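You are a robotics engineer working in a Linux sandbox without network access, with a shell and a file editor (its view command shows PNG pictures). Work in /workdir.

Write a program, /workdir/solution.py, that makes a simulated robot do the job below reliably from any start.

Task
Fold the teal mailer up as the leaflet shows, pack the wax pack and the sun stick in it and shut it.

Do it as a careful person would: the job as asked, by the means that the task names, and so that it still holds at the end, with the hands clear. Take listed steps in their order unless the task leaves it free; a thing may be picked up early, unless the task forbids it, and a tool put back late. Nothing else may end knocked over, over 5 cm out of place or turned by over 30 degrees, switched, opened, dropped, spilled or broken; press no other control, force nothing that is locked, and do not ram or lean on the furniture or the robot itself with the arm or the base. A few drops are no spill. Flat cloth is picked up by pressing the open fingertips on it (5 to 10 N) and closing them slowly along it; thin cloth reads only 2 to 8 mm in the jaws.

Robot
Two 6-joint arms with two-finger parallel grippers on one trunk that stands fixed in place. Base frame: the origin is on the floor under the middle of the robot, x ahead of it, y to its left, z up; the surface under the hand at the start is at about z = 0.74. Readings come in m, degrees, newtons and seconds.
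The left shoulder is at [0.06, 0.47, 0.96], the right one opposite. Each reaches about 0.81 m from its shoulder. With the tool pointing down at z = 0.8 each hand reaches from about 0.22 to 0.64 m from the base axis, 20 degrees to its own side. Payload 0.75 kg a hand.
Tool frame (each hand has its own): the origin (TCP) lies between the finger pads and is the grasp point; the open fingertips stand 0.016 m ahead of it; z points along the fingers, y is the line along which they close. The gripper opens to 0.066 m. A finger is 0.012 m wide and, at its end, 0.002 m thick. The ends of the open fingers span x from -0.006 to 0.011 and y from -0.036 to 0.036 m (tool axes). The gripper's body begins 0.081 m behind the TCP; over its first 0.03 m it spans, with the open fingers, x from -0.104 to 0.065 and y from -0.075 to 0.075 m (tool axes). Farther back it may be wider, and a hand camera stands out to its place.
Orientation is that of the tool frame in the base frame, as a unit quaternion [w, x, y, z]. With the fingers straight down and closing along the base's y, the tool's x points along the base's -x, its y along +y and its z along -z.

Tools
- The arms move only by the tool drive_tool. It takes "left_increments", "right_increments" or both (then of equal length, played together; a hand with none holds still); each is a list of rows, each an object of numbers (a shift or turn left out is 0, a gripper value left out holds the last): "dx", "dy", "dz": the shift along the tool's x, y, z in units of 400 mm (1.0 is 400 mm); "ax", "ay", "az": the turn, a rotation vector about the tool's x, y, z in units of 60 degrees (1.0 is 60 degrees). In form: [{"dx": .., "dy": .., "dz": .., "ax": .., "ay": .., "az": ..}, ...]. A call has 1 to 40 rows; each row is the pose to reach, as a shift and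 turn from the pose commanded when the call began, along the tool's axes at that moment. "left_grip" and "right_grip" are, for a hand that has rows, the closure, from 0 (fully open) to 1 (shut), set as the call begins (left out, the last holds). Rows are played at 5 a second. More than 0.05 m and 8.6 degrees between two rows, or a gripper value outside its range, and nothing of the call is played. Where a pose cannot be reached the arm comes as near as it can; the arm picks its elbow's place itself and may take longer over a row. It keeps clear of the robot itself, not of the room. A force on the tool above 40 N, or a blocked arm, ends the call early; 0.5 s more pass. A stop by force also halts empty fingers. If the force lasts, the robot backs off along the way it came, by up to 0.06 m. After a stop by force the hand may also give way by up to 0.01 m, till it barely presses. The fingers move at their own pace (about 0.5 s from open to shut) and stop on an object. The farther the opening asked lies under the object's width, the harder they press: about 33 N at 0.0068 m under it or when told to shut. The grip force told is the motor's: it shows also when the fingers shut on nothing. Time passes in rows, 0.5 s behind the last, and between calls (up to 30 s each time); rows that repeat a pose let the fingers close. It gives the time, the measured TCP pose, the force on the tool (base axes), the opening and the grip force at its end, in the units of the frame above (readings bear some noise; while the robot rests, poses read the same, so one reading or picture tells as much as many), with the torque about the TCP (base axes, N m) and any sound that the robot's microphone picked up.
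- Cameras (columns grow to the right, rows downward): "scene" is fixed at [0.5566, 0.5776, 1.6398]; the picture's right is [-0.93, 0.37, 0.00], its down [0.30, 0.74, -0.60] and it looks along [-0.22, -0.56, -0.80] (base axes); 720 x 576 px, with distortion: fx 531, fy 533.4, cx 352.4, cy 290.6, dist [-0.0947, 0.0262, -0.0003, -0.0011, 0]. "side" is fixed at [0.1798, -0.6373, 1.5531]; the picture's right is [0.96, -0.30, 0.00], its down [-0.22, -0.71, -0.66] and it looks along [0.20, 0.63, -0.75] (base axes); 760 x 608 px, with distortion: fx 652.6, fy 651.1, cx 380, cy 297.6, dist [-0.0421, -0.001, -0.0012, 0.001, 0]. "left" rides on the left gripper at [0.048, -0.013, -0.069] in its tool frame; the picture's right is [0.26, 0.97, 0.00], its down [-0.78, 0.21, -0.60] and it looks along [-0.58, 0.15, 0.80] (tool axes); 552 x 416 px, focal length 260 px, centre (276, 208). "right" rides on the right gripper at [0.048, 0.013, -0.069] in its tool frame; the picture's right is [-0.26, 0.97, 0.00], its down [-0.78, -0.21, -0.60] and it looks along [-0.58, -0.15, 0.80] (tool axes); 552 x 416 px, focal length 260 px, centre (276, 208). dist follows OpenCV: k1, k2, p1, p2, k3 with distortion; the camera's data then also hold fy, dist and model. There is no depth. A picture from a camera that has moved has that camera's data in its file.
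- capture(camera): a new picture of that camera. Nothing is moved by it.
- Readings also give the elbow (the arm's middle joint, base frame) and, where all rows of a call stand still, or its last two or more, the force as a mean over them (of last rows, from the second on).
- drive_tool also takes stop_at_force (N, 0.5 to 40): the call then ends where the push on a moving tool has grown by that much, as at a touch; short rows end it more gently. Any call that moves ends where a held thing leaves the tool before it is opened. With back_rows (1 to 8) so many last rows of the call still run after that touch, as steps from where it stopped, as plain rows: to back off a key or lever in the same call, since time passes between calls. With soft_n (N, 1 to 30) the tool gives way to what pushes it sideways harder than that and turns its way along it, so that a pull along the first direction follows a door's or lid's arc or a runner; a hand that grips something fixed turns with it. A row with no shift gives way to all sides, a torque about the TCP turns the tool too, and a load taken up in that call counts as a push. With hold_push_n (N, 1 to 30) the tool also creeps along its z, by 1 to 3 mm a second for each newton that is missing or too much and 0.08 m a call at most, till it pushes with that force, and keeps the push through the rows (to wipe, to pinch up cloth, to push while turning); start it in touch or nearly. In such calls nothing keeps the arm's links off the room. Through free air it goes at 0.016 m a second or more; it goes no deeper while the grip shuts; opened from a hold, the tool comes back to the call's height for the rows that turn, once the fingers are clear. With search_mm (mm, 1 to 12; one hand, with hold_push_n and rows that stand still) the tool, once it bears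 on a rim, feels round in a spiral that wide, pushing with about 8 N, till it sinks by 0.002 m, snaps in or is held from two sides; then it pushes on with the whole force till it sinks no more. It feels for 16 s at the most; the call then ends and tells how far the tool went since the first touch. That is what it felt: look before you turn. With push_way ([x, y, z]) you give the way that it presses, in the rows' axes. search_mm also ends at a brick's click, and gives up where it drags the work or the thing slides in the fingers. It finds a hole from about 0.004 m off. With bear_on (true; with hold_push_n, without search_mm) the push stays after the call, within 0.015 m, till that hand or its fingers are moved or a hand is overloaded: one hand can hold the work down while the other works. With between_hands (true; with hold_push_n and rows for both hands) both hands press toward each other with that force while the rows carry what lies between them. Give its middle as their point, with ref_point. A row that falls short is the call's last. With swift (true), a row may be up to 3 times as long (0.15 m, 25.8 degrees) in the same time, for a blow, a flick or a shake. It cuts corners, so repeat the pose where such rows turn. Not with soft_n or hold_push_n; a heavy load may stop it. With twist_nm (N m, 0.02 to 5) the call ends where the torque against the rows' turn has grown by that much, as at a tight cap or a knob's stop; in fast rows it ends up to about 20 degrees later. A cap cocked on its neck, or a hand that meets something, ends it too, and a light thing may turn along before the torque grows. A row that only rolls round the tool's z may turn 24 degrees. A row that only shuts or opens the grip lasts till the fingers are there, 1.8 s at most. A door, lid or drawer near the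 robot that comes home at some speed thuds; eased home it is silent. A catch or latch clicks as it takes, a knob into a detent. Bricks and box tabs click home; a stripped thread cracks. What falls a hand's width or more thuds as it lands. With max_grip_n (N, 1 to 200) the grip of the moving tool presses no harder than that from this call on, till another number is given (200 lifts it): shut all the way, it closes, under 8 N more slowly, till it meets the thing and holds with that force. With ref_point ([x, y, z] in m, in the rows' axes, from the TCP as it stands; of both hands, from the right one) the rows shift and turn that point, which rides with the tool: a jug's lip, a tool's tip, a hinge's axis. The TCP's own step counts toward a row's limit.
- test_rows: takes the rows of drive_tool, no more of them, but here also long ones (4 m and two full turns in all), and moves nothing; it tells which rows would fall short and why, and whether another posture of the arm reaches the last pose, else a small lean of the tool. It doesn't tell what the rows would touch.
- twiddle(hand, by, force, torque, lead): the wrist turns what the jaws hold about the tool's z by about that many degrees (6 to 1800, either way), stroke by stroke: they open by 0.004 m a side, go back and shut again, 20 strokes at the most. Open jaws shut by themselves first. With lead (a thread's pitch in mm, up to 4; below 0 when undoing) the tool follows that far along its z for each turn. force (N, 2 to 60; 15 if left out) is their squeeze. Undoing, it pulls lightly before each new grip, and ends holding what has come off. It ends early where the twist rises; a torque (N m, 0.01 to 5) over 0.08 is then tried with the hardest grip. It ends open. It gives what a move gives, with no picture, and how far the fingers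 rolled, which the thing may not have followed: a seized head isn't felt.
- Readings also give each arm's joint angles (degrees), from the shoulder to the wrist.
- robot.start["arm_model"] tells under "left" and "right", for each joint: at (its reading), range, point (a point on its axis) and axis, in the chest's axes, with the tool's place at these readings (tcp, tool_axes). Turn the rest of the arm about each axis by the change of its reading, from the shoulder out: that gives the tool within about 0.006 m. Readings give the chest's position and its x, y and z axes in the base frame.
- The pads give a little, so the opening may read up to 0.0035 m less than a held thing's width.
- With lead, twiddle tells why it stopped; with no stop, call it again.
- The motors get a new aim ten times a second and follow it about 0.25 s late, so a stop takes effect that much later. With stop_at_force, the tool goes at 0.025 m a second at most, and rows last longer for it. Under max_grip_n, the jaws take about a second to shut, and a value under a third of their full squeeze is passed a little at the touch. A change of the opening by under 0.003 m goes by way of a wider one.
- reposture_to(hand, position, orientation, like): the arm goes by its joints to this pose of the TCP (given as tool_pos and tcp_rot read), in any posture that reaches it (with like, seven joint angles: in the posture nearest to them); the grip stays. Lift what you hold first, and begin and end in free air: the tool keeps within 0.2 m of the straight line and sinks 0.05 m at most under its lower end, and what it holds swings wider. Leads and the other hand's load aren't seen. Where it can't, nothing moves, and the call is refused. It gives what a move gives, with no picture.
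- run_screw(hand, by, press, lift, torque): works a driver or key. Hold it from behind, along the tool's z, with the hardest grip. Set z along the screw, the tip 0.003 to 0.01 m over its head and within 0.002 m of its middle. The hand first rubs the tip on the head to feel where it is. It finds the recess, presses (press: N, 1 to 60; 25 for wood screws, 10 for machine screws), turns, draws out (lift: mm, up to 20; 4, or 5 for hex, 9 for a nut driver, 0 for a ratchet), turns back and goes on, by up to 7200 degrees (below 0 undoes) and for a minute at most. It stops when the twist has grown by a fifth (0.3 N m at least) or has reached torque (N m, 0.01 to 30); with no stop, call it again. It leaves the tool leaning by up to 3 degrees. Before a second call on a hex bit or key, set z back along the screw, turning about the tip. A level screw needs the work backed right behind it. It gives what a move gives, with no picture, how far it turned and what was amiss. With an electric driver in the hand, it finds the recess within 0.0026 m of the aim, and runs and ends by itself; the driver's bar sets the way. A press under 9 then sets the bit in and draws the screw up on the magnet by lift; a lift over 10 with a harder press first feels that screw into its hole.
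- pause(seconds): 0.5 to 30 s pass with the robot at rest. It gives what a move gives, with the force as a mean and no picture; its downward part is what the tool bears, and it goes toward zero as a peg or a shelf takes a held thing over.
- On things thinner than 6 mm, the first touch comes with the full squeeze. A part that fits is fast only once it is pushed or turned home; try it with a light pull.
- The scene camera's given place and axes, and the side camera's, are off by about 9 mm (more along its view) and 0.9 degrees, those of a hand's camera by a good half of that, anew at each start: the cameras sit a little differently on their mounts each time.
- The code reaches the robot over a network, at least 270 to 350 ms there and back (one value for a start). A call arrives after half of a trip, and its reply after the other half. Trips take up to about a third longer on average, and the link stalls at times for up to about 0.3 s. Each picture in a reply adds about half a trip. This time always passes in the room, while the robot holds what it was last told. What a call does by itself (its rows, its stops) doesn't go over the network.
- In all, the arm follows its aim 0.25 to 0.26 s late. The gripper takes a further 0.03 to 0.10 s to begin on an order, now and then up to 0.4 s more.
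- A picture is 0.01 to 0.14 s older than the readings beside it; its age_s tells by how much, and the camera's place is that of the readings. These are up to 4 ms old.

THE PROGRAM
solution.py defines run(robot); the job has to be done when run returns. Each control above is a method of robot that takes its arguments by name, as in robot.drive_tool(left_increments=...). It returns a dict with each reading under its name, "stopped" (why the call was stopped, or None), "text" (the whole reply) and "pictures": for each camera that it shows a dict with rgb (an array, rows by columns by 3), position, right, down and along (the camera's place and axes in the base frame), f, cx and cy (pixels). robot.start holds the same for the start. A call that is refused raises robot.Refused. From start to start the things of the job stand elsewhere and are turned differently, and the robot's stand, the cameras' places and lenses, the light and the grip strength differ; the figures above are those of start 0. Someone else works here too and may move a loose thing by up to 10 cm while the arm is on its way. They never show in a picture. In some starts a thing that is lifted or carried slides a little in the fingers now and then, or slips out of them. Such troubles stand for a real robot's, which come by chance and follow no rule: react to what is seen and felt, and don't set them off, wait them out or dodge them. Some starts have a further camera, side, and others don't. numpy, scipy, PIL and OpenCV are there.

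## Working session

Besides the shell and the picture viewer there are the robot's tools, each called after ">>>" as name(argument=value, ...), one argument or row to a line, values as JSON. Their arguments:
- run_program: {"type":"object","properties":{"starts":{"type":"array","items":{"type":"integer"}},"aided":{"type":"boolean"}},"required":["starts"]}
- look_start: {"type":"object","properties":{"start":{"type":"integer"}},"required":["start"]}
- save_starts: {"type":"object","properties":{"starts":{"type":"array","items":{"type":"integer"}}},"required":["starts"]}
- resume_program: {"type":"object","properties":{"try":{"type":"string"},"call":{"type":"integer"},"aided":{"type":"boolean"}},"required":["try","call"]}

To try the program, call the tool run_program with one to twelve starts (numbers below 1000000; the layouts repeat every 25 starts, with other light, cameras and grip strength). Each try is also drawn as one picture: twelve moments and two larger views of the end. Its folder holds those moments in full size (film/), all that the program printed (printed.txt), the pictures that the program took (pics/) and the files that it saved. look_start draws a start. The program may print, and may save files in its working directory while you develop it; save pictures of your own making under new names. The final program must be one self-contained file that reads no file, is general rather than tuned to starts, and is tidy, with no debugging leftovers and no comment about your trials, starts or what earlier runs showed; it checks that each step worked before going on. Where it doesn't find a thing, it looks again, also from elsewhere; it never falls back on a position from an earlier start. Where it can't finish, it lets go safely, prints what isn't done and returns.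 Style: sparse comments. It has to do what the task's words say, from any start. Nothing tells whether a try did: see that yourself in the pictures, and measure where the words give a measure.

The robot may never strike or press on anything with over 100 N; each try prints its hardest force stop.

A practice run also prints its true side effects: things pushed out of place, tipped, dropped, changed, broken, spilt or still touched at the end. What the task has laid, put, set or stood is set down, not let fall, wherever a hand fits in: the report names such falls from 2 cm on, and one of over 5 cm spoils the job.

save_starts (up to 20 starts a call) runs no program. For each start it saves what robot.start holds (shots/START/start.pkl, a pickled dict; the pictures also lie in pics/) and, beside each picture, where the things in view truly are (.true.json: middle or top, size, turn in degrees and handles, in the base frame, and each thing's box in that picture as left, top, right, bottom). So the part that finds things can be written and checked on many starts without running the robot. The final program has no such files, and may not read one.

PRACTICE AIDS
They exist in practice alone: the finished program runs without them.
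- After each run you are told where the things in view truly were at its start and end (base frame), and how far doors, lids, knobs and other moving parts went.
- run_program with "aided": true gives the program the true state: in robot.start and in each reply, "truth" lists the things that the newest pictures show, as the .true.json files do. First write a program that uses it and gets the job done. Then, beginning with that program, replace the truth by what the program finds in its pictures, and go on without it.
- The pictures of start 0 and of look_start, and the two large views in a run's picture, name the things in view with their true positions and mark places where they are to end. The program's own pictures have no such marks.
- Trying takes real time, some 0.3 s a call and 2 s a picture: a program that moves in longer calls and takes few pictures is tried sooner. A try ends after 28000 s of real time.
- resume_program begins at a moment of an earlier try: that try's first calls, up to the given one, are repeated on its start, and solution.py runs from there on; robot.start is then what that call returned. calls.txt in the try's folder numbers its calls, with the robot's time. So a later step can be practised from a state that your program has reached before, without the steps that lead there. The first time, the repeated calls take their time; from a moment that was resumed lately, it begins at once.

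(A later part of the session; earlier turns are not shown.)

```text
truly, at the start (base frame, m): teal mailer middle [0.435, -0.075, 0.741], turned 27.0 degrees; wax pack middle [0.614, 0.245, 0.75], turned -149.0 degrees; teal mailer inside top [0.433, -0.072, 0.743], turned 27.0 degrees; sun stick middle [0.434, -0.28, 0.749], turned 159.0 degrees; teal mailer left wall top middle [0.301, -0.143, 0.741], turned to -0.0 degrees (shut 90.0, open 0.0); teal mailer left outer wall middle [0.332, -0.127, 0.741], turned to -0.0 degrees (shut 90.0, open 0.0); teal mailer left inner wall middle [0.271, -0.159, 0.741], turned to -0.0 degrees (shut 90.0, open 0.0); teal mailer left front ear middle [0.38, -0.192, 0.741], turned to -0.0 degrees (shut 90.0, open 0.0); teal mailer left back ear middle [0.309, -0.051, 0.741], turned to 0.0 degrees (shut 90.0, open 0.0); teal mailer front wall middle [0.471, -0.147, 0.741], turned to 0.0 degrees (shut 90.0, open 0.0); teal mailer back wall middle [0.398, -0.003, 0.741], turned to -0.0 degrees (shut 90.0, open 0.0); teal mailer left lid wing middle [0.278, 0.023, 0.741], turned to 0.0 degrees (shut 90.0, open 0.0); teal mailer lid middle [0.362, 0.067, 0.741], turned to -0.0 degrees (shut 90.0, open 0.0); teal mailer right front ear middle [0.561, -0.1, 0.741], turned to -0.0 degrees (shut 90.0, open 0.0); teal mailer right outer wall middle [0.537, -0.023, 0.741], turned to -0.0 degrees (shut 90.0, open 0.0); teal mailer right back ear middle [0.489, 0.041, 0.741], turned to 0.0 degrees (shut 90.0, open 0.0)
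truly, at the end (base frame, m): teal mailer middle [0.413, -0.016, 0.741], turned -86.0 degrees; teal mailer left wall top middle [0.408, 0.064, 0.804], turned to 91.5 degrees (shut 90.0, open 0.0); teal mailer right wall top middle [0.419, -0.096, 0.804], turned to 92.5 degrees (shut 90.0, open 0.0); teal mailer left outer wall middle [0.407, 0.067, 0.773], turned to 89.6 degrees (shut 90.0, open 0.0); teal mailer left front ear middle [0.377, 0.061, 0.773], turned to 89.4 degrees (shut 90.0, open 0.0); teal mailer left inner wall middle [0.408, 0.06, 0.774], turned to 87.9 degrees (shut 90.0, open 0.0); teal mailer right front ear middle [0.388, -0.098, 0.773], turned to 89.4 degrees (shut 90.0, open 0.0); teal mailer left lid wing middle [0.41, 0.054, 0.779], turned to 94.3 degrees (shut 90.0, open 0.0); teal mailer right outer wall middle [0.419, -0.1, 0.773], turned to 89.6 degrees (shut 90.0, open 0.0); teal mailer right inner wall middle [0.418, -0.093, 0.774], turned to 86.8 degrees (shut 90.0, open 0.0); teal mailer right lid wing middle [0.42, -0.087, 0.779], turned to 91.9 degrees (shut 90.0, open 0.0); teal mailer lid middle [0.413, -0.016, 0.802], turned to 91.5 degrees (shut 90.0, open 0.0); teal mailer tuck flap middle [0.367, -0.02, 0.772], turned to 88.0 degrees (shut 90.0, open 0.0); teal mailer back wall middle [0.461, -0.013, 0.773], turned to 91.2 degrees (shut 90.0, open 0.0); teal mailer front wall middle [0.361, -0.02, 0.773], turned to 84.9 degrees (shut 90.0, open 0.0)
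truly, parts that move: teal mailer left wall top turns from 90 (shut) to 0 (open) degrees: -0 at the start, -0 to 99.1 on the way, 91.5 at the end; teal mailer left outer wall turns from 90 (shut) to 0 (open) degrees: -0 at the start, -1 to 90.7 on the way, 89.6 at the end; teal mailer left inner wall turns from 90 (shut) to 0 (open) degrees: -0 at the start, -0 to 109.4 on the way, 87.9 at the end; teal mailer left front ear turns from 90 (shut) to 0 (open) degrees: -0 at the start, -19.8 to 99.7 on the way, 89.4 at the end; teal mailer left back ear turns from 90 (shut) to 0 (open) degrees: 0 at the start, -28.2 to 172 on the way, 89.4 at the end; teal mailer front wall turns from 90 (shut) to 0 (open) degrees: 0 at the start, 0 to 145.2 on the way, 84.9 at the end; teal mailer back wall turns from 90 (shut) to 0 (open) degrees: -0 at the start, -0.1 to 91.2 on the way, 91.2 at the end; teal mailer left lid wing turns from 90 (shut) to 0 (open) degrees: 0 at the start, -0.1 to 172 on the way, 94.3 at the end
   [150] STOP prise_up:1152 stopped in row 9 (left hand): the force on the tool passed its limit at 40 N (the readings are from after the stop); the commanded pose is now the mea
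[150] raising the back wall: a move was stopped: stopped in row 9 (left hand): the force on the tool passed its limit at 40 N (the readings are from after the stop); the commanded pose is now the measured one
[725] The mailer is folded, packed and shut.
calls 725 clock 1585.1 F=85 B=91 Lid=92 Tk=88 lo=90 lt=92 li=88 lfe=89 lbe=89 lw=94 ro=90 rt=94 ri=86 rfe=90 rbe=89 rw=93

start 110: the program ran to its end; ended at 1491 s after 675 calls; force stops 0; side effects: none; picture: runs/066_start110/film.png
truly, at the start (base frame, m): teal mailer middle [0.383, 0.054, 0.741], turned 161.0 degrees; wax pack middle [0.406, 0.37, 0.75], turned 40.0 degrees; teal mailer inside top [0.382, 0.05, 0.743], turned 161.0 degrees; sun stick middle [0.439, -0.327, 0.749], turned -51.0 degrees; teal mailer right front ear middle [0.313, 0.162, 0.741], turned to -0.0 degrees (shut 90.0, open 0.0); teal mailer front wall middle [0.409, 0.13, 0.741], turned to 0.0 degrees (shut 90.0, open 0.0); teal mailer left front ear middle [0.505, 0.096, 0.741], turned to -0.0 degrees (shut 90.0, open 0.0); teal mailer right outer wall middle [0.274, 0.091, 0.741], turned to -0.0 degrees (shut 90.0, open 0.0); teal mailer right lid wing middle [0.241, -0.066, 0.741], turned to 0.0 degrees (shut 90.0, open 0.0); teal mailer lid middle [0.331, -0.097, 0.741], turned to -0.0 degrees (shut 90.0, open 0.0); teal mailer right wall top middle [0.241, 0.103, 0.741], turned to -0.0 degrees (shut 90.0, open 0.0); teal mailer tuck flap middle [0.307, -0.168, 0.741], turned to -0.0 degrees (shut 90.0, open 0.0); teal mailer back wall middle [0.357, -0.022, 0.741], turned to -0.0 degrees (shut 90.0, open 0.0); teal mailer right back ear middle [0.261, 0.012, 0.741], turned to 0.0 degrees (shut 90.0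, open 0.0); teal mailer right inner wall middle [0.209, 0.114, 0.741], turned to -0.0 degrees (shut 90.0, open 0.0); teal mailer left lid wing middle [0.421, -0.127, 0.741], turned to 0.0 degrees (shut 90.0, open 0.0)
truly, at the end (base frame, m): teal mailer middle [0.406, -0.004, 0.741], turned -93.0 degrees; teal mailer left wall top middle [0.411, 0.076, 0.804], turned to 93.7 degrees (shut 90.0, open 0.0); teal mailer right wall top middle [0.402, -0.084, 0.804], turned to 92.7 degrees (shut 90.0, open 0.0); teal mailer left outer wall middle [0.411, 0.079, 0.773], turned to 89.6 degrees (shut 90.0, open 0.0); teal mailer left front ear middle [0.381, 0.078, 0.773], turned to 89.4 degrees (shut 90.0, open 0.0); teal mailer right outer wall middle [0.402, -0.087, 0.773], turned to 89.6 degrees (shut 90.0, open 0.0); teal mailer left inner wall middle [0.411, 0.072, 0.773], turned to 85.6 degrees (shut 90.0, open 0.0); teal mailer right front ear middle [0.372, -0.082, 0.773], turned to 89.4 degrees (shut 90.0, open 0.0); teal mailer left lid wing middle [0.412, 0.067, 0.779], turned to 92.0 degrees (shut 90.0, open 0.0); teal mailer right inner wall middle [0.402, -0.08, 0.774], turned to 86.6 degrees (shut 90.0, open 0.0); teal mailer right lid wing middle [0.404, -0.075, 0.779], turned to 92.7 degrees (shut 90.0, open 0.0); teal mailer lid middle [0.407, -0.004, 0.802], turned to 91.5 degrees (shut 90.0, open 0.0); teal mailer tuck flap middle [0.36, -0.001, 0.772], turned to 88.0 degrees (shut 90.0, open 0.0); teal mailer front wall middle [0.355, -0.001, 0.773], turned to 85.0 degrees (shut 90.0, open 0.0); teal mailer back wall middle [0.455, -0.007, 0.773], turned to 91.2 degrees (shut 90.0, open 0.0); leaflet middle [0.756, 0.105, 0.873], turned -81.0 degrees
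truly, parts that move: teal mailer right front ear turns from 90 (shut) to 0 (open) degrees: -0 at the start, -19.8 to 168.4 on the way, 89.4 at the end; teal mailer front wall turns from 90 (shut) to 0 (open) degrees: 0 at the start, -0.1 to 145.3 on the way, 85 at the end; teal mailer left front ear turns from 90 (shut) to 0 (open) degrees: -0 at the start, -20.3 to 159.7 on the way, 89.4 at the end; teal mailer right outer wall turns from 90 (shut) to 0 (open) degrees: -0 at the start, -7.2 to 90.9 on the way, 89.6 at the end; teal mailer right lid wing turns from 90 (shut) to 0 (open) degrees: 0 at the start, -0.1 to 172 on the way, 92.7 at the end; teal mailer lid turns from 90 (shut) to 0 (open) degrees: -0 at the start, -5.1 to 91.6 on the way, 91.5 at the end; teal mailer right wall top turns from 90 (shut) to 0 (open) degrees: -0 at the start, -0 to 96.7 on the way, 92.7 at the end; teal mailer tuck flap turns from 90 (shut) to 0 (open) degrees: -0 at the start, -0 to 117.9 on the way, 88 at the end
[675] The mailer is folded, packed and shut.
calls 675 clock 1489.3 F=85 B=88 Lid=92 Tk=88 lo=90 lt=95 li=84 lfe=90 lbe=89 lw=92 ro=90 rt=93 ri=86 rfe=90 rbe=90 rw=93

start 111: the program ran to its end; ended at 1631 s after 715 calls; force stops 0; side effects: none; picture: runs/066_start111/film.png
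truly, at the start (base frame, m): teal mailer middle [0.347, -0.004, 0.741], turned -131.0 degrees; wax pack middle [0.392, 0.255, 0.75], turned 17.0 degrees; teal mailer inside top [0.35, -0.007, 0.743], turned -131.0 degrees; sun stick middle [0.348, -0.324, 0.749], turned -96.0 degrees; teal mailer left front ear middle [0.354, 0.124, 0.741], turned to -0.0 degrees (shut 90.0, open 0.0); teal mailer front wall middle [0.286, 0.048, 0.741], turned to 0.0 degrees (shut 90.0, open 0.0); teal mailer left outer wall middle [0.422, 0.083, 0.741], turned to -0.0 degrees (shut 90.0, open 0.0); teal mailer left wall top middle [0.445, 0.109, 0.741], turned to -0.0 degrees (shut 90.0, open 0.0); teal mailer right lid wing middle [0.405, -0.18, 0.741], turned to 0.0 degrees (shut 90.0, open 0.0); teal mailer left inner wall middle [0.467, 0.135, 0.741], turned to -0.0 degrees (shut 90.0, open 0.0); teal mailer right back ear middle [0.341, -0.132, 0.741], turned to 0.0 degrees (shut 90.0, open 0.0); teal mailer left back ear middle [0.473, 0.021, 0.741], turned to 0.0 degrees (shut 90.0, open 0.0); teal mailer right front ear middle [0.221, -0.029, 0.741], turned to -0.0 degrees (shut 90.0, open 0.0); teal mailer back wall middle [0.408, -0.057, 0.741], turned to -0.0 degrees (shut 90.0, open 0.0); teal mailer lid middle [0.468, -0.108, 0.741], turned to -0.0 degrees (shut 90.0, open 0.0); teal mailer tuck flap middle [0.525, -0.158, 0.741], turned to -0.0 degrees (shut 90.0, open 0.0)
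truly, at the end (base frame, m): teal mailer middle [0.405, -0.006, 0.741], turned -91.0 degrees; teal mailer left wall top middle [0.406, 0.074, 0.804], turned to 93.7 degrees (shut 90.0, open 0.0); teal mailer right wall top middle [0.403, -0.086, 0.804], turned to 94.0 degrees (shut 90.0, open 0.0); teal mailer left outer wall middle [0.407, 0.078, 0.773], turned to 89.6 degrees (shut 90.0, open 0.0); teal mailer left front ear middle [0.376, 0.075, 0.773], turned to 89.4 degrees (shut 90.0, open 0.0); teal mailer left inner wall middle [0.406, 0.07, 0.773], turned to 85.6 degrees (shut 90.0, open 0.0); teal mailer right outer wall middle [0.403, -0.089, 0.773], turned to 89.6 degrees (shut 90.0, open 0.0); teal mailer left lid wing middle [0.408, 0.064, 0.779], turned to 94.1 degrees (shut 90.0, open 0.0); teal mailer right front ear middle [0.372, -0.085, 0.773], turned to 89.5 degrees (shut 90.0, open 0.0); teal mailer right inner wall middle [0.403, -0.082, 0.773], turned to 85.3 degrees (shut 90.0, open 0.0); teal mailer right lid wing middle [0.405, -0.076, 0.779], turned to 94.0 degrees (shut 90.0, open 0.0); teal mailer lid middle [0.405, -0.006, 0.802], turned to 91.5 degrees (shut 90.0, open 0.0); teal mailer tuck flap middle [0.358, -0.005, 0.772], turned to 88.0 degrees (shut 90.0, open 0.0); teal mailer front wall middle [0.353, -0.005, 0.773], turned to 84.7 degrees (shut 90.0, open 0.0); teal mailer back wall middle [0.453, -0.007, 0.773], turned to 91.2 degrees (shut 90.0, open 0.0); leaflet middle [0.747, 0.05, 0.873], turned -90.0 degrees
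truly, parts that move: teal mailer left front ear turns from 90 (shut) to 0 (open) degrees: -0 at the start, -18.2 to 165.4 on the way, 89.4 at the end; teal mailer front wall turns from 90 (shut) to 0 (open) degrees: 0 at the start, 0 to 144.5 on the way, 84.7 at the end; teal mailer left outer wall turns from 90 (shut) to 0 (open) degrees: -0 at the start, -1.4 to 90.8 on the way, 89.6 at the end; teal mailer left wall top turns from 90 (shut) to 0 (open) degrees: -0 at the start, -0.1 to 98.6 on the way, 93.7 at the end; teal mailer right lid wing turns from 90 (shut) to 0 (open) degrees: 0 at the start, -0.8 to 172 on the way, 94 at the end; teal mailer left inner wall turns from 90 (shut) to 0 (open) degrees: -0 at the start, -0 to 109.1 on the way, 85.6 at the end; teal mailer right back ear turns from 90 (shut) to 0 (open) degrees: 0 at the start, -27.8 to 172 on the way, 89.7 at the end; teal mailer left back ear turns from 90 (shut) to 0 (open) degrees: 0 at the start, -27.8 to 172 on the way, 89.4 at the end
[715] The mailer is folded, packed and shut.
calls 715 clock 1628.5 F=85 B=91 Lid=92 Tk=88 lo=88 lt=95 li=84 lfe=90 lbe=90 lw=94 ro=90 rt=95 ri=85 rfe=90 rbe=90 rw=94

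start 113: the program ran to its end; ended at 1409 s after 651 calls; force stops 0; side effects: none; picture: runs/066_start113/film.png
truly, at the start (base frame, m): teal mailer middle [0.379, -0.022, 0.741], turned -17.0 degrees; wax pack middle [0.382, 0.299, 0.75], turned 40.0 degrees; teal mailer inside top [0.38, -0.018, 0.743], turned -17.0 degrees; sun stick middle [0.454, -0.309, 0.749], turned 84.0 degrees; teal mailer left back ear middle [0.305, 0.083, 0.741], turned to 0.0 degrees (shut 90.0, open 0.0); teal mailer left lid wing middle [0.335, 0.158, 0.741], turned to 0.0 degrees (shut 90.0, open 0.0); teal mailer back wall middle [0.402, 0.055, 0.741], turned to -0.0 degrees (shut 90.0, open 0.0); teal mailer lid middle [0.426, 0.13, 0.741], turned to -0.0 degrees (shut 90.0, open 0.0); teal mailer left outer wall middle [0.269, 0.012, 0.741], turned to -0.0 degrees (shut 90.0, open 0.0); teal mailer left wall top middle [0.235, 0.022, 0.741], turned to -0.0 degrees (shut 90.0, open 0.0); teal mailer right front ear middle [0.452, -0.128, 0.741], turned to -0.0 degrees (shut 90.0, open 0.0); teal mailer tuck flap middle [0.448, 0.202, 0.741], turned to -0.0 degrees (shut 90.0, open 0.0); teal mailer left inner wall middle [0.203, 0.032, 0.741], turned to -0.0 degrees (shut 90.0, open 0.0); teal mailer front wall middle [0.355, -0.099, 0.741], turned to 0.0 degrees (shut 90.0, open 0.0); teal mailer right back ear middle [0.499, 0.023, 0.741], turned to 0.0 degrees (shut 90.0, open 0.0); teal mailer right lid wing middle [0.516, 0.102, 0.741], turned to 0.0 degrees (shut 90.0, open 0.0)
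truly, at the end (base frame, m): teal mailer middle [0.406, -0.016, 0.741], turned -87.0 degrees; teal mailer left wall top middle [0.402, 0.064, 0.805], turned to 90.0 degrees (shut 90.0, open 0.0); teal mailer right wall top middle [0.41, -0.096, 0.804], turned to 94.2 degrees (shut 90.0, open 0.0); teal mailer left outer wall middle [0.402, 0.068, 0.773], turned to 89.6 degrees (shut 90.0, open 0.0); teal mailer left front ear middle [0.373, 0.063, 0.773], turned to 89.4 degrees (shut 90.0, open 0.0); teal mailer left inner wall middle [0.402, 0.061, 0.774], turned to 89.3 degrees (shut 90.0, open 0.0); teal mailer left lid wing middle [0.404, 0.055, 0.779], turned to 93.3 degrees (shut 90.0, open 0.0); teal mailer right outer wall middle [0.41, -0.099, 0.773], turned to 89.6 degrees (shut 90.0, open 0.0); teal mailer right inner wall middle [0.41, -0.092, 0.773], turned to 85.1 degrees (shut 90.0, open 0.0); teal mailer right lid wing middle [0.411, -0.086, 0.779], turned to 93.5 degrees (shut 90.0, open 0.0); teal mailer lid middle [0.406, -0.016, 0.802], turned to 91.5 degrees (shut 90.0, open 0.0); teal mailer tuck flap middle [0.359, -0.018, 0.772], turned to 88.0 degrees (shut 90.0, open 0.0); teal mailer front wall middle [0.355, -0.018, 0.773], turned to 86.7 degrees (shut 90.0, open 0.0); teal mailer back wall middle [0.454, -0.013, 0.773], turned to 91.2 degrees (shut 90.0, open 0.0)
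truly, parts that move: teal mailer left back ear turns from 90 (shut) to 0 (open) degrees: 0 at the start, -34.3 to 172 on the way, 89.4 at the end; teal mailer left lid wing turns from 90 (shut) to 0 (open) degrees: 0 at the start, 0 to 172 on the way, 93.3 at the end; teal mailer back wall turns from 90 (shut) to 0 (open) degrees: -0 at the start, -0.1 to 91.2 on the way, 91.2 at the end; teal mailer lid turns from 90 (shut) to 0 (open) degrees: -0 at the start, -5.6 to 91.6 on the way, 91.5 at the end; teal mailer left outer wall turns from 90 (shut) to 0 (open) degrees: -0 at the start, -1 to 90.7 on the way, 89.6 at the end; teal mailer left wall top turns from 90 (shut) to 0 (open) degrees: -0 at the start, -0.1 to 99.2 on the way, 90 at the end; teal mailer right front ear turns from 90 (shut) to 0 (open) degrees: -0 at the start, -17 to 161.7 on the way, 89.4 at the end; teal mailer tuck flap turns from 90 (shut) to 0 (open) degrees: -0 at the start, -0.3 to 116.2 on the way, 88 at the end
[651] The mailer is folded, packed and shut.
calls 651 clock 1407.3 F=90 B=89 Lid=92 Tk=88 lo=90 lt=90 li=89 lfe=90 lbe=90 lw=93 ro=90 rt=95 ri=84 rfe=90 rbe=89 rw=94

start 114: the program ran to its end; ended at 1363 s after 619 calls; force stops 0; side effects: none; picture: runs/066_start114/film.png
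truly, at the start (base frame, m): teal mailer middle [0.352, 0.082, 0.741], turned -163.0 degrees; wax pack middle [0.597, 0.216, 0.75], turned 174.0 degrees; teal mailer inside top [0.353, 0.078, 0.743], turned -163.0 degrees; sun stick middle [0.345, -0.287, 0.749], turned -42.0 degrees; teal mailer tuck flap middle [0.42, -0.143, 0.741], turned to -0.0 degrees (shut 90.0, open 0.0); teal mailer lid middle [0.398, -0.071, 0.741], turned to -0.0 degrees (shut 90.0, open 0.0); teal mailer right lid wing middle [0.307, -0.098, 0.741], turned to 0.0 degrees (shut 90.0, open 0.0); teal mailer front wall middle [0.328, 0.158, 0.741], turned to 0.0 degrees (shut 90.0, open 0.0); teal mailer left front ear middle [0.426, 0.187, 0.741], turned to -0.0 degrees (shut 90.0, open 0.0); teal mailer left lid wing middle [0.489, -0.043, 0.741], turned to 0.0 degrees (shut 90.0, open 0.0); teal mailer back wall middle [0.375, 0.004, 0.741], turned to -0.0 degrees (shut 90.0, open 0.0); teal mailer right back ear middle [0.278, -0.023, 0.741], turned to 0.0 degrees (shut 90.0, open 0.0); teal mailer left outer wall middle [0.462, 0.115, 0.741], turned to -0.0 degrees (shut 90.0, open 0.0); teal mailer right front ear middle [0.232, 0.128, 0.741], turned to -0.0 degrees (shut 90.0, open 0.0); teal mailer left wall top middle [0.495, 0.125, 0.741], turned to -0.0 degrees (shut 90.0, open 0.0); teal mailer left inner wall middle [0.527, 0.135, 0.741], turned to -0.0 degrees (shut 90.0, open 0.0)
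truly, at the end (base frame, m): teal mailer middle [0.41, -0.005, 0.741], turned -91.0 degrees; teal mailer left wall top middle [0.411, 0.076, 0.804], turned to 93.9 degrees (shut 90.0, open 0.0); teal mailer right wall top middle [0.409, -0.085, 0.805], turned to 89.3 degrees (shut 90.0, open 0.0); teal mailer left outer wall middle [0.411, 0.079, 0.773], turned to 89.6 degrees (shut 90.0, open 0.0); teal mailer left front ear middle [0.381, 0.076, 0.773], turned to 89.5 degrees (shut 90.0, open 0.0); teal mailer right outer wall middle [0.409, -0.088, 0.773], turned to 89.6 degrees (shut 90.0, open 0.0); teal mailer right front ear middle [0.379, -0.084, 0.773], turned to 89.4 degrees (shut 90.0, open 0.0); teal mailer left inner wall middle [0.411, 0.072, 0.773], turned to 85.4 degrees (shut 90.0, open 0.0); teal mailer left lid wing middle [0.413, 0.067, 0.779], turned to 91.3 degrees (shut 90.0, open 0.0); teal mailer right inner wall middle [0.409, -0.081, 0.774], turned to 90.0 degrees (shut 90.0, open 0.0); teal mailer lid middle [0.41, -0.005, 0.802], turned to 91.5 degrees (shut 90.0, open 0.0); teal mailer tuck flap middle [0.363, -0.004, 0.772], turned to 88.0 degrees (shut 90.0, open 0.0); teal mailer front wall middle [0.358, -0.004, 0.773], turned to 85.0 degrees (shut 90.0, open 0.0); teal mailer back wall middle [0.458, -0.005, 0.773], turned to 91.2 degrees (shut 90.0, open 0.0); leaflet middle [0.771, 0.032, 0.873], turned -86.0 degrees
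truly, parts that move: teal mailer tuck flap turns from 90 (shut) to 0 (open) degrees: -0 at the start, -0.5 to 117 on the way, 88 at the end; teal mailer lid turns from 90 (shut) to 0 (open) degrees: -0 at the start, -5.6 to 91.6 on the way, 91.5 at the end; teal mailer right lid wing turns from 90 (shut) to 0 (open) degrees: 0 at the start, -1.1 to 172 on the way, 93.5 at the end; teal mailer front wall turns from 90 (shut) to 0 (open) degrees: 0 at the start, 0 to 145.4 on the way, 85 at the end; teal mailer left front ear turns from 90 (shut) to 0 (open) degrees: -0 at the start, -20.4 to 155.4 on the way, 89.5 at the end; teal mailer left lid wing turns from 90 (shut) to 0 (open) degrees: 0 at the start, 0 to 172 on the way, 91.3 at the end; teal mailer back wall turns from 90 (shut) to 0 (open) degrees: -0 at the start, -0.1 to 91.2 on the way, 91.2 at the end; teal mailer right back ear turns from 90 (shut) to 0 (open) degrees: 0 at the start, -37.6 to 172 on the way, 89.4 at the end
[619] The mailer is folded, packed and shut.
calls 619 clock 1360.6 F=85 B=88 Lid=92 Tk=88 lo=90 lt=94 li=85 lfe=89 lbe=90 lw=91 ro=90 rt=89 ri=90 rfe=90 rbe=89 rw=94

start 115: the program ran to its end; ended at 1570 s after 690 calls; force stops 0; side effects: none; picture: runs/066_start115/film.png
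truly, at the start (base frame, m): teal mailer middle [0.426, -0.102, 0.741], turned -32.0 degrees; wax pack middle [0.46, 0.297, 0.75], turned 91.0 degrees; teal mailer inside top [0.428, -0.099, 0.743], turned -32.0 degrees; sun stick middle [0.37, -0.319, 0.749], turned -164.0 degrees; teal mailer left lid wing middle [0.43, 0.083, 0.741], turned to 0.0 degrees (shut 90.0, open 0.0); teal mailer left back ear middle [0.382, 0.019, 0.741], turned to 0.0 degrees (shut 90.0, open 0.0); teal mailer left inner wall middle [0.27, -0.004, 0.741], turned to -0.0 degrees (shut 90.0, open 0.0); teal mailer left wall top middle [0.299, -0.022, 0.741], turned to -0.0 degrees (shut 90.0, open 0.0); teal mailer left outer wall middle [0.329, -0.041, 0.741], turned to -0.0 degrees (shut 90.0, open 0.0); teal mailer lid middle [0.511, 0.033, 0.741], turned to -0.0 degrees (shut 90.0, open 0.0); teal mailer back wall middle [0.469, -0.034, 0.741], turned to -0.0 degrees (shut 90.0, open 0.0); teal mailer front wall middle [0.383, -0.17, 0.741], turned to 0.0 degrees (shut 90.0, open 0.0); teal mailer tuck flap middle [0.551, 0.096, 0.741], turned to -0.0 degrees (shut 90.0, open 0.0); teal mailer left front ear middle [0.298, -0.115, 0.741], turned to -0.0 degrees (shut 90.0, open 0.0); teal mailer right front ear middle [0.469, -0.223, 0.741], turned to -0.0 degrees (shut 90.0, open 0.0); teal mailer right outer wall middle [0.523, -0.163, 0.741], turned to -0.0 degrees (shut 90.0, open 0.0)
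truly, at the end (base frame, m): teal mailer middle [0.409, -0.011, 0.741], turned -85.0 degrees; teal mailer left wall top middle [0.402, 0.069, 0.805], turned to 86.8 degrees (shut 90.0, open 0.0); teal mailer right wall top middle [0.416, -0.091, 0.804], turned to 94.3 degrees (shut 90.0, open 0.0); teal mailer left outer wall middle [0.401, 0.072, 0.773], turned to 89.6 degrees (shut 90.0, open 0.0); teal mailer left inner wall middle [0.402, 0.065, 0.774], turned to 92.6 degrees (shut 90.0, open 0.0); teal mailer left front ear middle [0.371, 0.066, 0.773], turned to 89.4 degrees (shut 90.0, open 0.0); teal mailer right front ear middle [0.386, -0.093, 0.773], turned to 89.4 degrees (shut 90.0, open 0.0); teal mailer right outer wall middle [0.417, -0.094, 0.773], turned to 89.6 degrees (shut 90.0, open 0.0); teal mailer right inner wall middle [0.416, -0.087, 0.773], turned to 85.0 degrees (shut 90.0, open 0.0); teal mailer lid middle [0.409, -0.011, 0.802], turned to 91.5 degrees (shut 90.0, open 0.0); teal mailer back wall middle [0.457, -0.006, 0.773], turned to 91.2 degrees (shut 90.0, open 0.0); teal mailer front wall middle [0.357, -0.016, 0.773], turned to 84.7 degrees (shut 90.0, open 0.0); teal mailer tuck flap middle [0.363, -0.015, 0.772], turned to 88.0 degrees (shut 90.0, open 0.0)
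truly, parts that move: teal mailer left lid wing turns from 90 (shut) to 0 (open) degrees: 0 at the start, -1.9 to 172 on the way, 92.5 at the end; teal mailer left back ear turns from 90 (shut) to 0 (open) degrees: 0 at the start, -35.4 to 172 on the way, 89.4 at the end; teal mailer left inner wall turns from 90 (shut) to 0 (open) degrees: -0 at the start, -0 to 109.4 on the way, 92.6 at the end; teal mailer left wall top turns from 90 (shut) to 0 (open) degrees: -0 at the start, -0 to 99.2 on the way, 86.8 at the end; teal mailer left outer wall turns from 90 (shut) to 0 (open) degrees: -0 at the start, -2.1 to 90.7 on the way, 89.6 at the end; teal mailer lid turns from 90 (shut) to 0 (open) degrees: -0 at the start, -5.3 to 91.6 on the way, 91.5 at the end; teal mailer back wall turns from 90 (shut) to 0 (open) degrees: -0 at the start, -0 to 91.2 on the way, 91.2 at the end; teal mailer front wall turns from 90 (shut) to 0 (open) degrees: 0 at the start, 0 to 142.6 on the way, 84.7 at the end
[145] raising the back wall: the back wall stayed flat
[690] The mailer is folded, packed and shut.
calls 690 clock 1567.3 F=85 B=91 Lid=92 Tk=88 lo=89 lt=87 li=92 lfe=90 lbe=89 lw=92 ro=90 rt=95 ri=84 rfe=90 rbe=89 rw=90

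start 116: the program ran to its end; ended at 1526 s after 665 calls; force stops 0; side effects: none; picture: runs/066_start116/film.png
truly, at the start (base frame, m): teal mailer middle [0.385, 0.022, 0.741], turned -43.0 degrees; wax pack middle [0.33, 0.305, 0.75], turned 133.0 degrees; teal mailer inside top [0.388, 0.025, 0.743], turned -43.0 degrees; sun stick middle [0.367, -0.305, 0.749], turned 129.0 degrees; teal mailer left lid wing middle [0.423, 0.204, 0.741], turned to 0.0 degrees (shut 90.0, open 0.0); teal mailer left back ear middle [0.364, 0.149, 0.741], turned to 0.0 degrees (shut 90.0, open 0.0); teal mailer left wall top middle [0.275, 0.124, 0.741], turned to -0.0 degrees (shut 90.0, open 0.0); teal mailer left inner wall middle [0.25, 0.147, 0.741], turned to -0.0 degrees (shut 90.0, open 0.0); teal mailer left outer wall middle [0.3, 0.1, 0.741], turned to -0.0 degrees (shut 90.0, open 0.0); teal mailer lid middle [0.493, 0.14, 0.741], turned to -0.0 degrees (shut 90.0, open 0.0); teal mailer back wall middle [0.44, 0.082, 0.741], turned to -0.0 degrees (shut 90.0, open 0.0); teal mailer right front ear middle [0.406, -0.104, 0.741], turned to -0.0 degrees (shut 90.0, open 0.0); teal mailer front wall middle [0.331, -0.037, 0.741], turned to 0.0 degrees (shut 90.0, open 0.0); teal mailer tuck flap middle [0.544, 0.195, 0.741], turned to -0.0 degrees (shut 90.0, open 0.0); teal mailer left front ear middle [0.257, 0.033, 0.741], turned to -0.0 degrees (shut 90.0, open 0.0); teal mailer right outer wall middle [0.47, -0.056, 0.741], turned to -0.0 degrees (shut 90.0, open 0.0)
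truly, at the end (base frame, m): teal mailer middle [0.393, -0.014, 0.741], turned -87.0 degrees; teal mailer left wall top middle [0.39, 0.066, 0.804], turned to 94.0 degrees (shut 90.0, open 0.0); teal mailer right wall top middle [0.397, -0.094, 0.804], turned to 93.2 degrees (shut 90.0, open 0.0); teal mailer left outer wall middle [0.39, 0.069, 0.773], turned to 89.6 degrees (shut 90.0, open 0.0); teal mailer left front ear middle [0.36, 0.065, 0.773], turned to 89.4 degrees (shut 90.0, open 0.0); teal mailer right outer wall middle [0.397, -0.098, 0.773], turned to 89.6 degrees (shut 90.0, open 0.0); teal mailer left inner wall middle [0.39, 0.062, 0.773], turned to 85.3 degrees (shut 90.0, open 0.0); teal mailer right inner wall middle [0.397, -0.091, 0.773], turned to 86.1 degrees (shut 90.0, open 0.0); teal mailer lid middle [0.394, -0.014, 0.802], turned to 91.5 degrees (shut 90.0, open 0.0); teal mailer tuck flap middle [0.347, -0.016, 0.772], turned to 88.0 degrees (shut 90.0, open 0.0); teal mailer front wall middle [0.342, -0.016, 0.773], turned to 86.4 degrees (shut 90.0, open 0.0); teal mailer back wall middle [0.442, -0.012, 0.773], turned to 91.2 degrees (shut 90.0, open 0.0)
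truly, parts that move: teal mailer left lid wing turns from 90 (shut) to 0 (open) degrees: 0 at the start, 0 to 172 on the way, 89.7 at the end; teal mailer left back ear turns from 90 (shut) to 0 (open) degrees: 0 at the start, -39.6 to 168.7 on the way, 89.4 at the end; teal mailer left wall top turns from 90 (shut) to 0 (open) degrees: -0 at the start, -0.4 to 99.3 on the way, 94 at the end; teal mailer left inner wall turns from 90 (shut) to 0 (open) degrees: -0 at the start, -0 to 108.8 on the way, 85.3 at the end; teal mailer left outer wall turns from 90 (shut) to 0 (open) degrees: -0 at the start, -1.7 to 90.6 on the way, 89.6 at the end; teal mailer lid turns from 90 (shut) to 0 (open) degrees: -0 at the start, -5.4 to 91.6 on the way, 91.5 at the end; teal mailer back wall turns from 90 (shut) to 0 (open) degrees: -0 at the start, -0.5 to 136.2 on the way, 91.2 at the end; teal mailer right front ear turns from 90 (shut) to 0 (open) degrees: -0 at the start, -18.2 to 167 on the way, 89.5 at the end
[665] The mailer is folded, packed and shut.
calls 665 clock 1523.7 F=89 B=91 Lid=92 Tk=88 lo=90 lt=95 li=84 lfe=90 lbe=89 lw=90 ro=90 rt=93 ri=86 rfe=90 rbe=89 rw=91
```

```bash
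cd /workdir; ls; wc -l src/*.py; ls tries 2>/dev/null | tail -20
```

```text
build.py
clear.py
dev.py
dry.py
ik.py
lg.py
lg.sh
load.py
log.pkl
mm.py
mm.sh
montage.py
old
pics
plot.py
runs
shots
smoke.py
solution.py
src
start0
tmp
vis.py
x1.py
x2.py
   98 src/a_math.py
   92 src/b_card.py
  164 src/c_sight.py
   99 src/d_things.py
  123 src/d_zmailer.py
  276 src/e_rig.py
  212 src/f_job.py
  222 src/g_walls.py
  189 src/h_sides.py
  134 src/i_items.py
  131 src/j_lid.py
   28 src/z_run.py
 1768 total
```

```bash
cd /workdir; cat src/g_walls.py
```

```text
PRESSING = (-100, 40, 0)
BRACING = (-90, 40, 0)
EDGEWISE = (-90, 45, -90)
PRISING = (-90, 15, -90)
INSIDE = (0, 10, 180)
OPEN = FULL_WIDTH / MM
FINGER = OPEN / 2
WORK_X = 410
WALLS = {1: 'back', -1: 'front'}
BLANK_MIDDLE = np.array([40.0, 0, 0]) * MM


def moment(angle, length):
    """About what it takes (N mm) to bend a crease of this length so far."""
    return length * 0.0095 * (10 + min(angle, 18 + 0.4 * angle))


def press_down(hand, x, y, force, angles, high):
    hand.go(hand.at((x, y, high), angles), hand.at((x, y, 9), angles), speed=120)
    hand.go(hand.at((x, y, 5), angles), hand.at((x, y, 5), angles, push=-force * UP), speed=30)


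def press_spots(job):
    """Points well within the flaps that still lie flat; these slide with a finger, as the floor does not."""
    raised = [hinge for hinge in HINGES if job.folds[hinge] > 12]
    flat = [i for i, name in enumerate(PANELS) if i and not any(hangs_on(name, hinge) for hinge in raised)]
    P = np.mgrid[-96:260:12, -204:205:12, 0:1].reshape(3, -1).T * MM
    if 'back' in raised or 'front' in raised:
        P = P[(np.abs(P[:, 1]) > 140 * MM) & (np.abs(P[:, 0]) < 20 * MM)]
    ring = 15 * MM * np.array([(cos(a), sin(a), 0) for a in range(0, 360, 30)])
    return P[np.isin(panel_at(P[:, None] + ring), flat).all(1)]


def stroke(job, x):
    """Presses both hands on the card and takes it as far as they can toward lying square, `x` ahead of the robot."""
    start, end, yaw = place(job.frame, BLANK_MIDDLE)[:2], BLANK_MIDDLE[:2] + [x * MM, 0], yaw_of(job.frame)
    way = [(*(start + t * (end - start)), yaw) for t in np.linspace(0, 1, 4)]
    way += [(*end, a) for a in np.linspace(yaw, 0, int(abs(yaw) / 10) + 2)[1:]]
    frames = [on_table(*v) @ nudge([*-BLANK_MIDDLE, 0, 0, 0]) for v in way]
    if len(spots := press_spots(job)) < 2:
        raise Trouble('no flap is left to press on')
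    X, Y, _ = np.transpose([place(frame, spots) for frame in frames]) / MM
    ahead = (X > 300) & (X < min(540, job.room(-400, 400) - 70)) & (np.abs(Y) < 230)
    left, right = (ahead & (side * Y > -60) & (np.hypot(X - 60, side * Y - 470) < 610) for side in (1, -1))
    fits = left[:, None] & right & (Y[:, None] - Y > 150)
    reach = np.cumprod(fits, 2).sum(2)
    span = np.hypot(X[:, None, 0] - X[:, 0], Y[:, None, 0] - Y[:, 0])
    pair = np.unravel_index(np.argmax(np.minimum(reach, 14) - np.abs(span - 290) / 60), reach.shape)
    last = min(reach[pair], 14) - 1
    if last < 1:
        raise Trouble('the mailer lies out of reach')

    def spot(hand, step, z, push=0):
        i = pair[HANDS.index(hand.name)]
        P = np.c_[X[i], hand.side * Y[i], np.full(len(frames), z)]
        along = P[step] - P[max(step - 1, 0)]
        return hand.at(P[step], PRESSING, push=push * (0.35 * along / (np.linalg.norm(along) + 1) - UP), frame=BASE)
    job.together(lambda hand: spot(hand, 0, 60), speed=150)
    job.together(lambda hand: [spot(hand, 0, 10), spot(hand, 0, 5), spot(hand, 0, 5, 10)], speed=60)
    job.together(lambda hand: [spot(hand, step + 1, 5, 10) for step in range(last)], speed=50, hold=1)
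    job.together(lambda hand: [spot(hand, last, 7), spot(hand, last, 60)], speed=60)
    job.mailer.frame = frames[last]
    job.together(lambda hand: hand.at((370, 240, 130), PRESSING, frame=BASE), speed=160)
    job.observe()


def square_up(job, x, slack):
    def lies_well():
        dx, dy = job.frame[:2, 3] / MM - [x, 0]
        return abs(dx) < slack and abs(dy) < 25 and abs(yaw_of(job.frame)) < 7
    for _ in range(9):
        if lies_well():
            return
        for hand in job.hands.values():
            hand.aside(PRESSING, jaws=0)
        stroke(job, x)
    raise Trouble('the mailer does not follow the hands')


def prise_up(hand, x, hinge, length, top):
    """Pushes on the edge of a flat flap, leads it up round its hinge and lets it go."""
    def spot(r, z, inward=0, down=0):
        return hand.at((x, hinge + r, z), PRISING, FINGER, (0, -inward, -down))

    def arc(t, r=length, push=0):
        return spot(r * cos(t), 1.3 + r * sin(t), push * cos(t), push * sin(t))
    hand.go(spot(length + 12, 30), spot(length + 7, 7), speed=120, spin=45, within=1.2)
    hand.go(spot(length + 5, 0.5), spot(length + 5, 0, 0, 6), spot(length, 0, 12, 6), speed=15, hold=1)
    hand.go(*[arc(t, push=12) for t in np.linspace(0, top, 6)], speed=25, hold=1)
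    hand.go(arc(top - 2, length + 6), arc(25, length + 22), speed=40)


def beneath(hand, end, t, r, y, angles, below, extra=0):
    """The lower finger beneath the back (end 1) or front wall (end -1), `r` from its foot, raising it by `t` degrees."""
    force = moment(t, 160) / r + extra
    point = end * (49 + r * cos(t) + below * sin(t)), y, max(2.5, 1.3 + r * sin(t) - below * cos(t))
    return hand.at(point, angles, FINGER, (-end * force * sin(t), 0, force * cos(t)))


def lift_wall(job, hand, end):
    """Bends up the wall's ear, slides a finger under it and lifts the wall off the table."""
    wall, holder = WALLS[end], hand.other
    ear = hand.own(f'{wall} ear')

    def under(t, y, extra=0):
        angles = -90 - end * np.interp(t, (10, 60), (0, 10)), np.interp(t, (10, 50), (58, 64)), -90
        return beneath(hand, end, t, 47, y, angles, 2 + 3 * sin(t), extra)
    if job.folds[ear] < 9:
        press_down(holder, end * 75, 40, 20, (-90 if end > 0 else -105, 40, 0), 40)
        for _ in range(3):
            prise_up(hand, end * 75, 80, 45, 36)
            job.observe({ear: 12})
            if job.folds[ear] > 6.5:
                break
        else:
            raise Trouble(f'the {ear} stayed flat')
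        holder.lift(15)
    press_down(holder, -24 if end > 0 else -30, 15, 25, (-88, 27, 0), 20)
    angles = (-90, 58, -90)
    hand.go(hand.at((end * 90, 150, 20), angles, FINGER), hand.at((end * 90, 134, 3), angles, FINGER), spin=45, within=1.2)
    hand.go(hand.at((end * 90, 120, 2), angles, FINGER), under(0, 84), speed=30)
    hand.go(*[under(t, np.interp(t, (5, 25), (84, 70))) for t in (10, 20, 30, 45, 67 + 4 * end)], speed=50)
    hand.go(under(40, 70, -0.5), under(18, 70, -0.5), under(18, 150), speed=80)
    holder.lift(15)
    job.observe({wall: 23})
    if job.folds[wall] < 13:
        raise Trouble(f'the {wall} wall stayed flat')


def crease_back(job, hand):
    def under(t, y=67, extra=0):
        angles = np.interp(t, (80, 150), (-85, -102)), np.interp(t, (0, 40), (58, 68)), np.interp(t, (10, 90), (-90, 0))
        return beneath(hand, 1, t, np.interp(t, (100, 145), (105, 80)), y, angles, 2, extra)
    low = max(job.folds['back'] - 14, 5)
    hand.go(under(low, 160), under(low), speed=80)
    hand.go(*map(under, np.linspace(low, 138, 9)[1:]), speed=50)
    hand.go(under(147, extra=6), speed=30)
    job.let_set(30)
    hand.go(*map(under, (140, 120, 100, 85, 70, 60)), under(60, 160))


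def crease_front(job, hand):
    def arc(t, extra=0):
        along, normal = np.array([-cos(t), 0, sin(t)]), np.array([sin(t), 0, cos(t)])
        point = np.array([-49, -15, 1.3]) + (63 * along - [6, 0, 17] if t < 85 else 47 * along - 5 * normal)
        push = (moment(t, 160) / 50 + extra) * normal - 3 * along * (t < 65)
        return hand.at(point, (0, np.interp(t, (20, 90), (18, 25)), 0), push=push)
    angles = (0, 18, 0)
    hand.aside(angles, jaws=0)
    hand.go(hand.at((-95, 110, 85), angles), hand.at((-114, -15, 65), angles), hand.at((-118, -15, 6), angles), within=1.2)
    hand.go(*map(arc, (20, 35, 48, 60, 75, 90, 105, 120, 135, 144)), speed=40)
    hand.go(arc(147, 5), speed=30)
    job.let_set(25)
    hand.go(*[arc(t, -2) for t in (135, 115, 95, 75, 66)], hand.at((-90, -15, 90), angles),
            hand.at((-80, 130, 110), angles), speed=80)


def raise_wall(job, end):
    """Stands the back (end 1) or front wall up by folding it right over, so that it springs back to upright."""
    wall = WALLS[end]
    hand = job.right if end > 0 and job.room(-330, -120) > job.room(120, 330) + 20 else job.left
    square_up(job, np.clip(job.room(-110, 110) - 293, 345, 360) if end > 0 else WORK_X, 12)
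    hand.other.aside(PRESSING, jaws=0)
    hand.aside(EDGEWISE, jaws=OPEN)
    job.observe()
    if job.folds[wall] < 13:
        lift_wall(job, hand, end)
    hand.other.go(hand.other.at((-5, 143, 40), BRACING), jaws=60)
    press_down(hand.other, -5, 143, 25, BRACING, 20)
    (crease_back if end > 0 else crease_front)(job, hand)
    hand.other.lift(40)
    for each in job.hands.values():
        each.aside()
    job.observe({wall: 85})


def fold_ear(job, hand, end):
    wall = job.folds[WALLS[end]]

    def spot(inside, y, e=0, force=0, r=17):
        t = np.interp(e, (90, 160), (wall, min(wall, 68)))
        along, normal = np.array([end * cos(t), 0, sin(t)]), np.array([-end * sin(t), 0, cos(t)])
        if end > 0:
            angles = np.interp(e, (0, 45, 90, 140), (-90, -80, -68, -61)), 51, np.interp(e, (30, 90, 130), (-45, -65, -80))
        else:
            angles = np.interp(e, (45, 90, 130, 162), (-82, -84, -92, -106)), 53, np.interp(e, (90, 130), (-28, -20))
        point = np.array([end * 49, y, 1.3]) + r * along + inside * normal
        return hand.at((*point[:2], max(point[2], 16)), angles, 0, force * (cos(e) * normal - [0, sin(e), 0]))

    def arc(e):
        s = np.interp(e, (60, 130), (33, 26))
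        return spot(s * sin(e) - 1.3 * cos(e) - 5 * np.tanh(3 * cos(e)), 80 + s * cos(e) + 1.3 * sin(e), e, moment(e, 58) / s)
    hand.go(spot(10, 200, r=70), spot(-22, 150, r=25), spot(-22, 115), spin=45, within=2)
    hand.go(*map(arc, (0, 20, 45, 70, 95, 120, 140, 155, 170 if end > 0 else 163)), speed=40)
    job.let_set(10)
    hand.go(*map(arc, (150, 120, 90)), spot(30, 150, 50, r=25), spot(20, 200, 50, r=90), speed=80)


def unfolded_ears(job, hand):
    return [end for end, wall in WALLS.items() if job.folds[hand.own(f'{wall} ear')] < 65]


def fold_ears(job, hand):
    square_up(job, WORK_X, 28)
    holder = hand.other
    hand.aside((-90, 51, -45), jaws=0)
    holder.aside(INSIDE, jaws=30)
    job.observe()
    holder.go(holder.at((-10, 120, 90), INSIDE))
    press_down(holder, -3, 34, 22, INSIDE, 80)
    for end in unfolded_ears(job, hand):
        fold_ear(job, hand, end)
        if end < 0:
            break
        job.observe({hand.own('back ear'): 92})
    holder.lift(80)
    holder.go(holder.at((-20, 200, 100), INSIDE))
    for each in job.hands.values():
        each.aside()
    job.observe({hand.own('back ear'): 92, hand.own('front ear'): 86})
```

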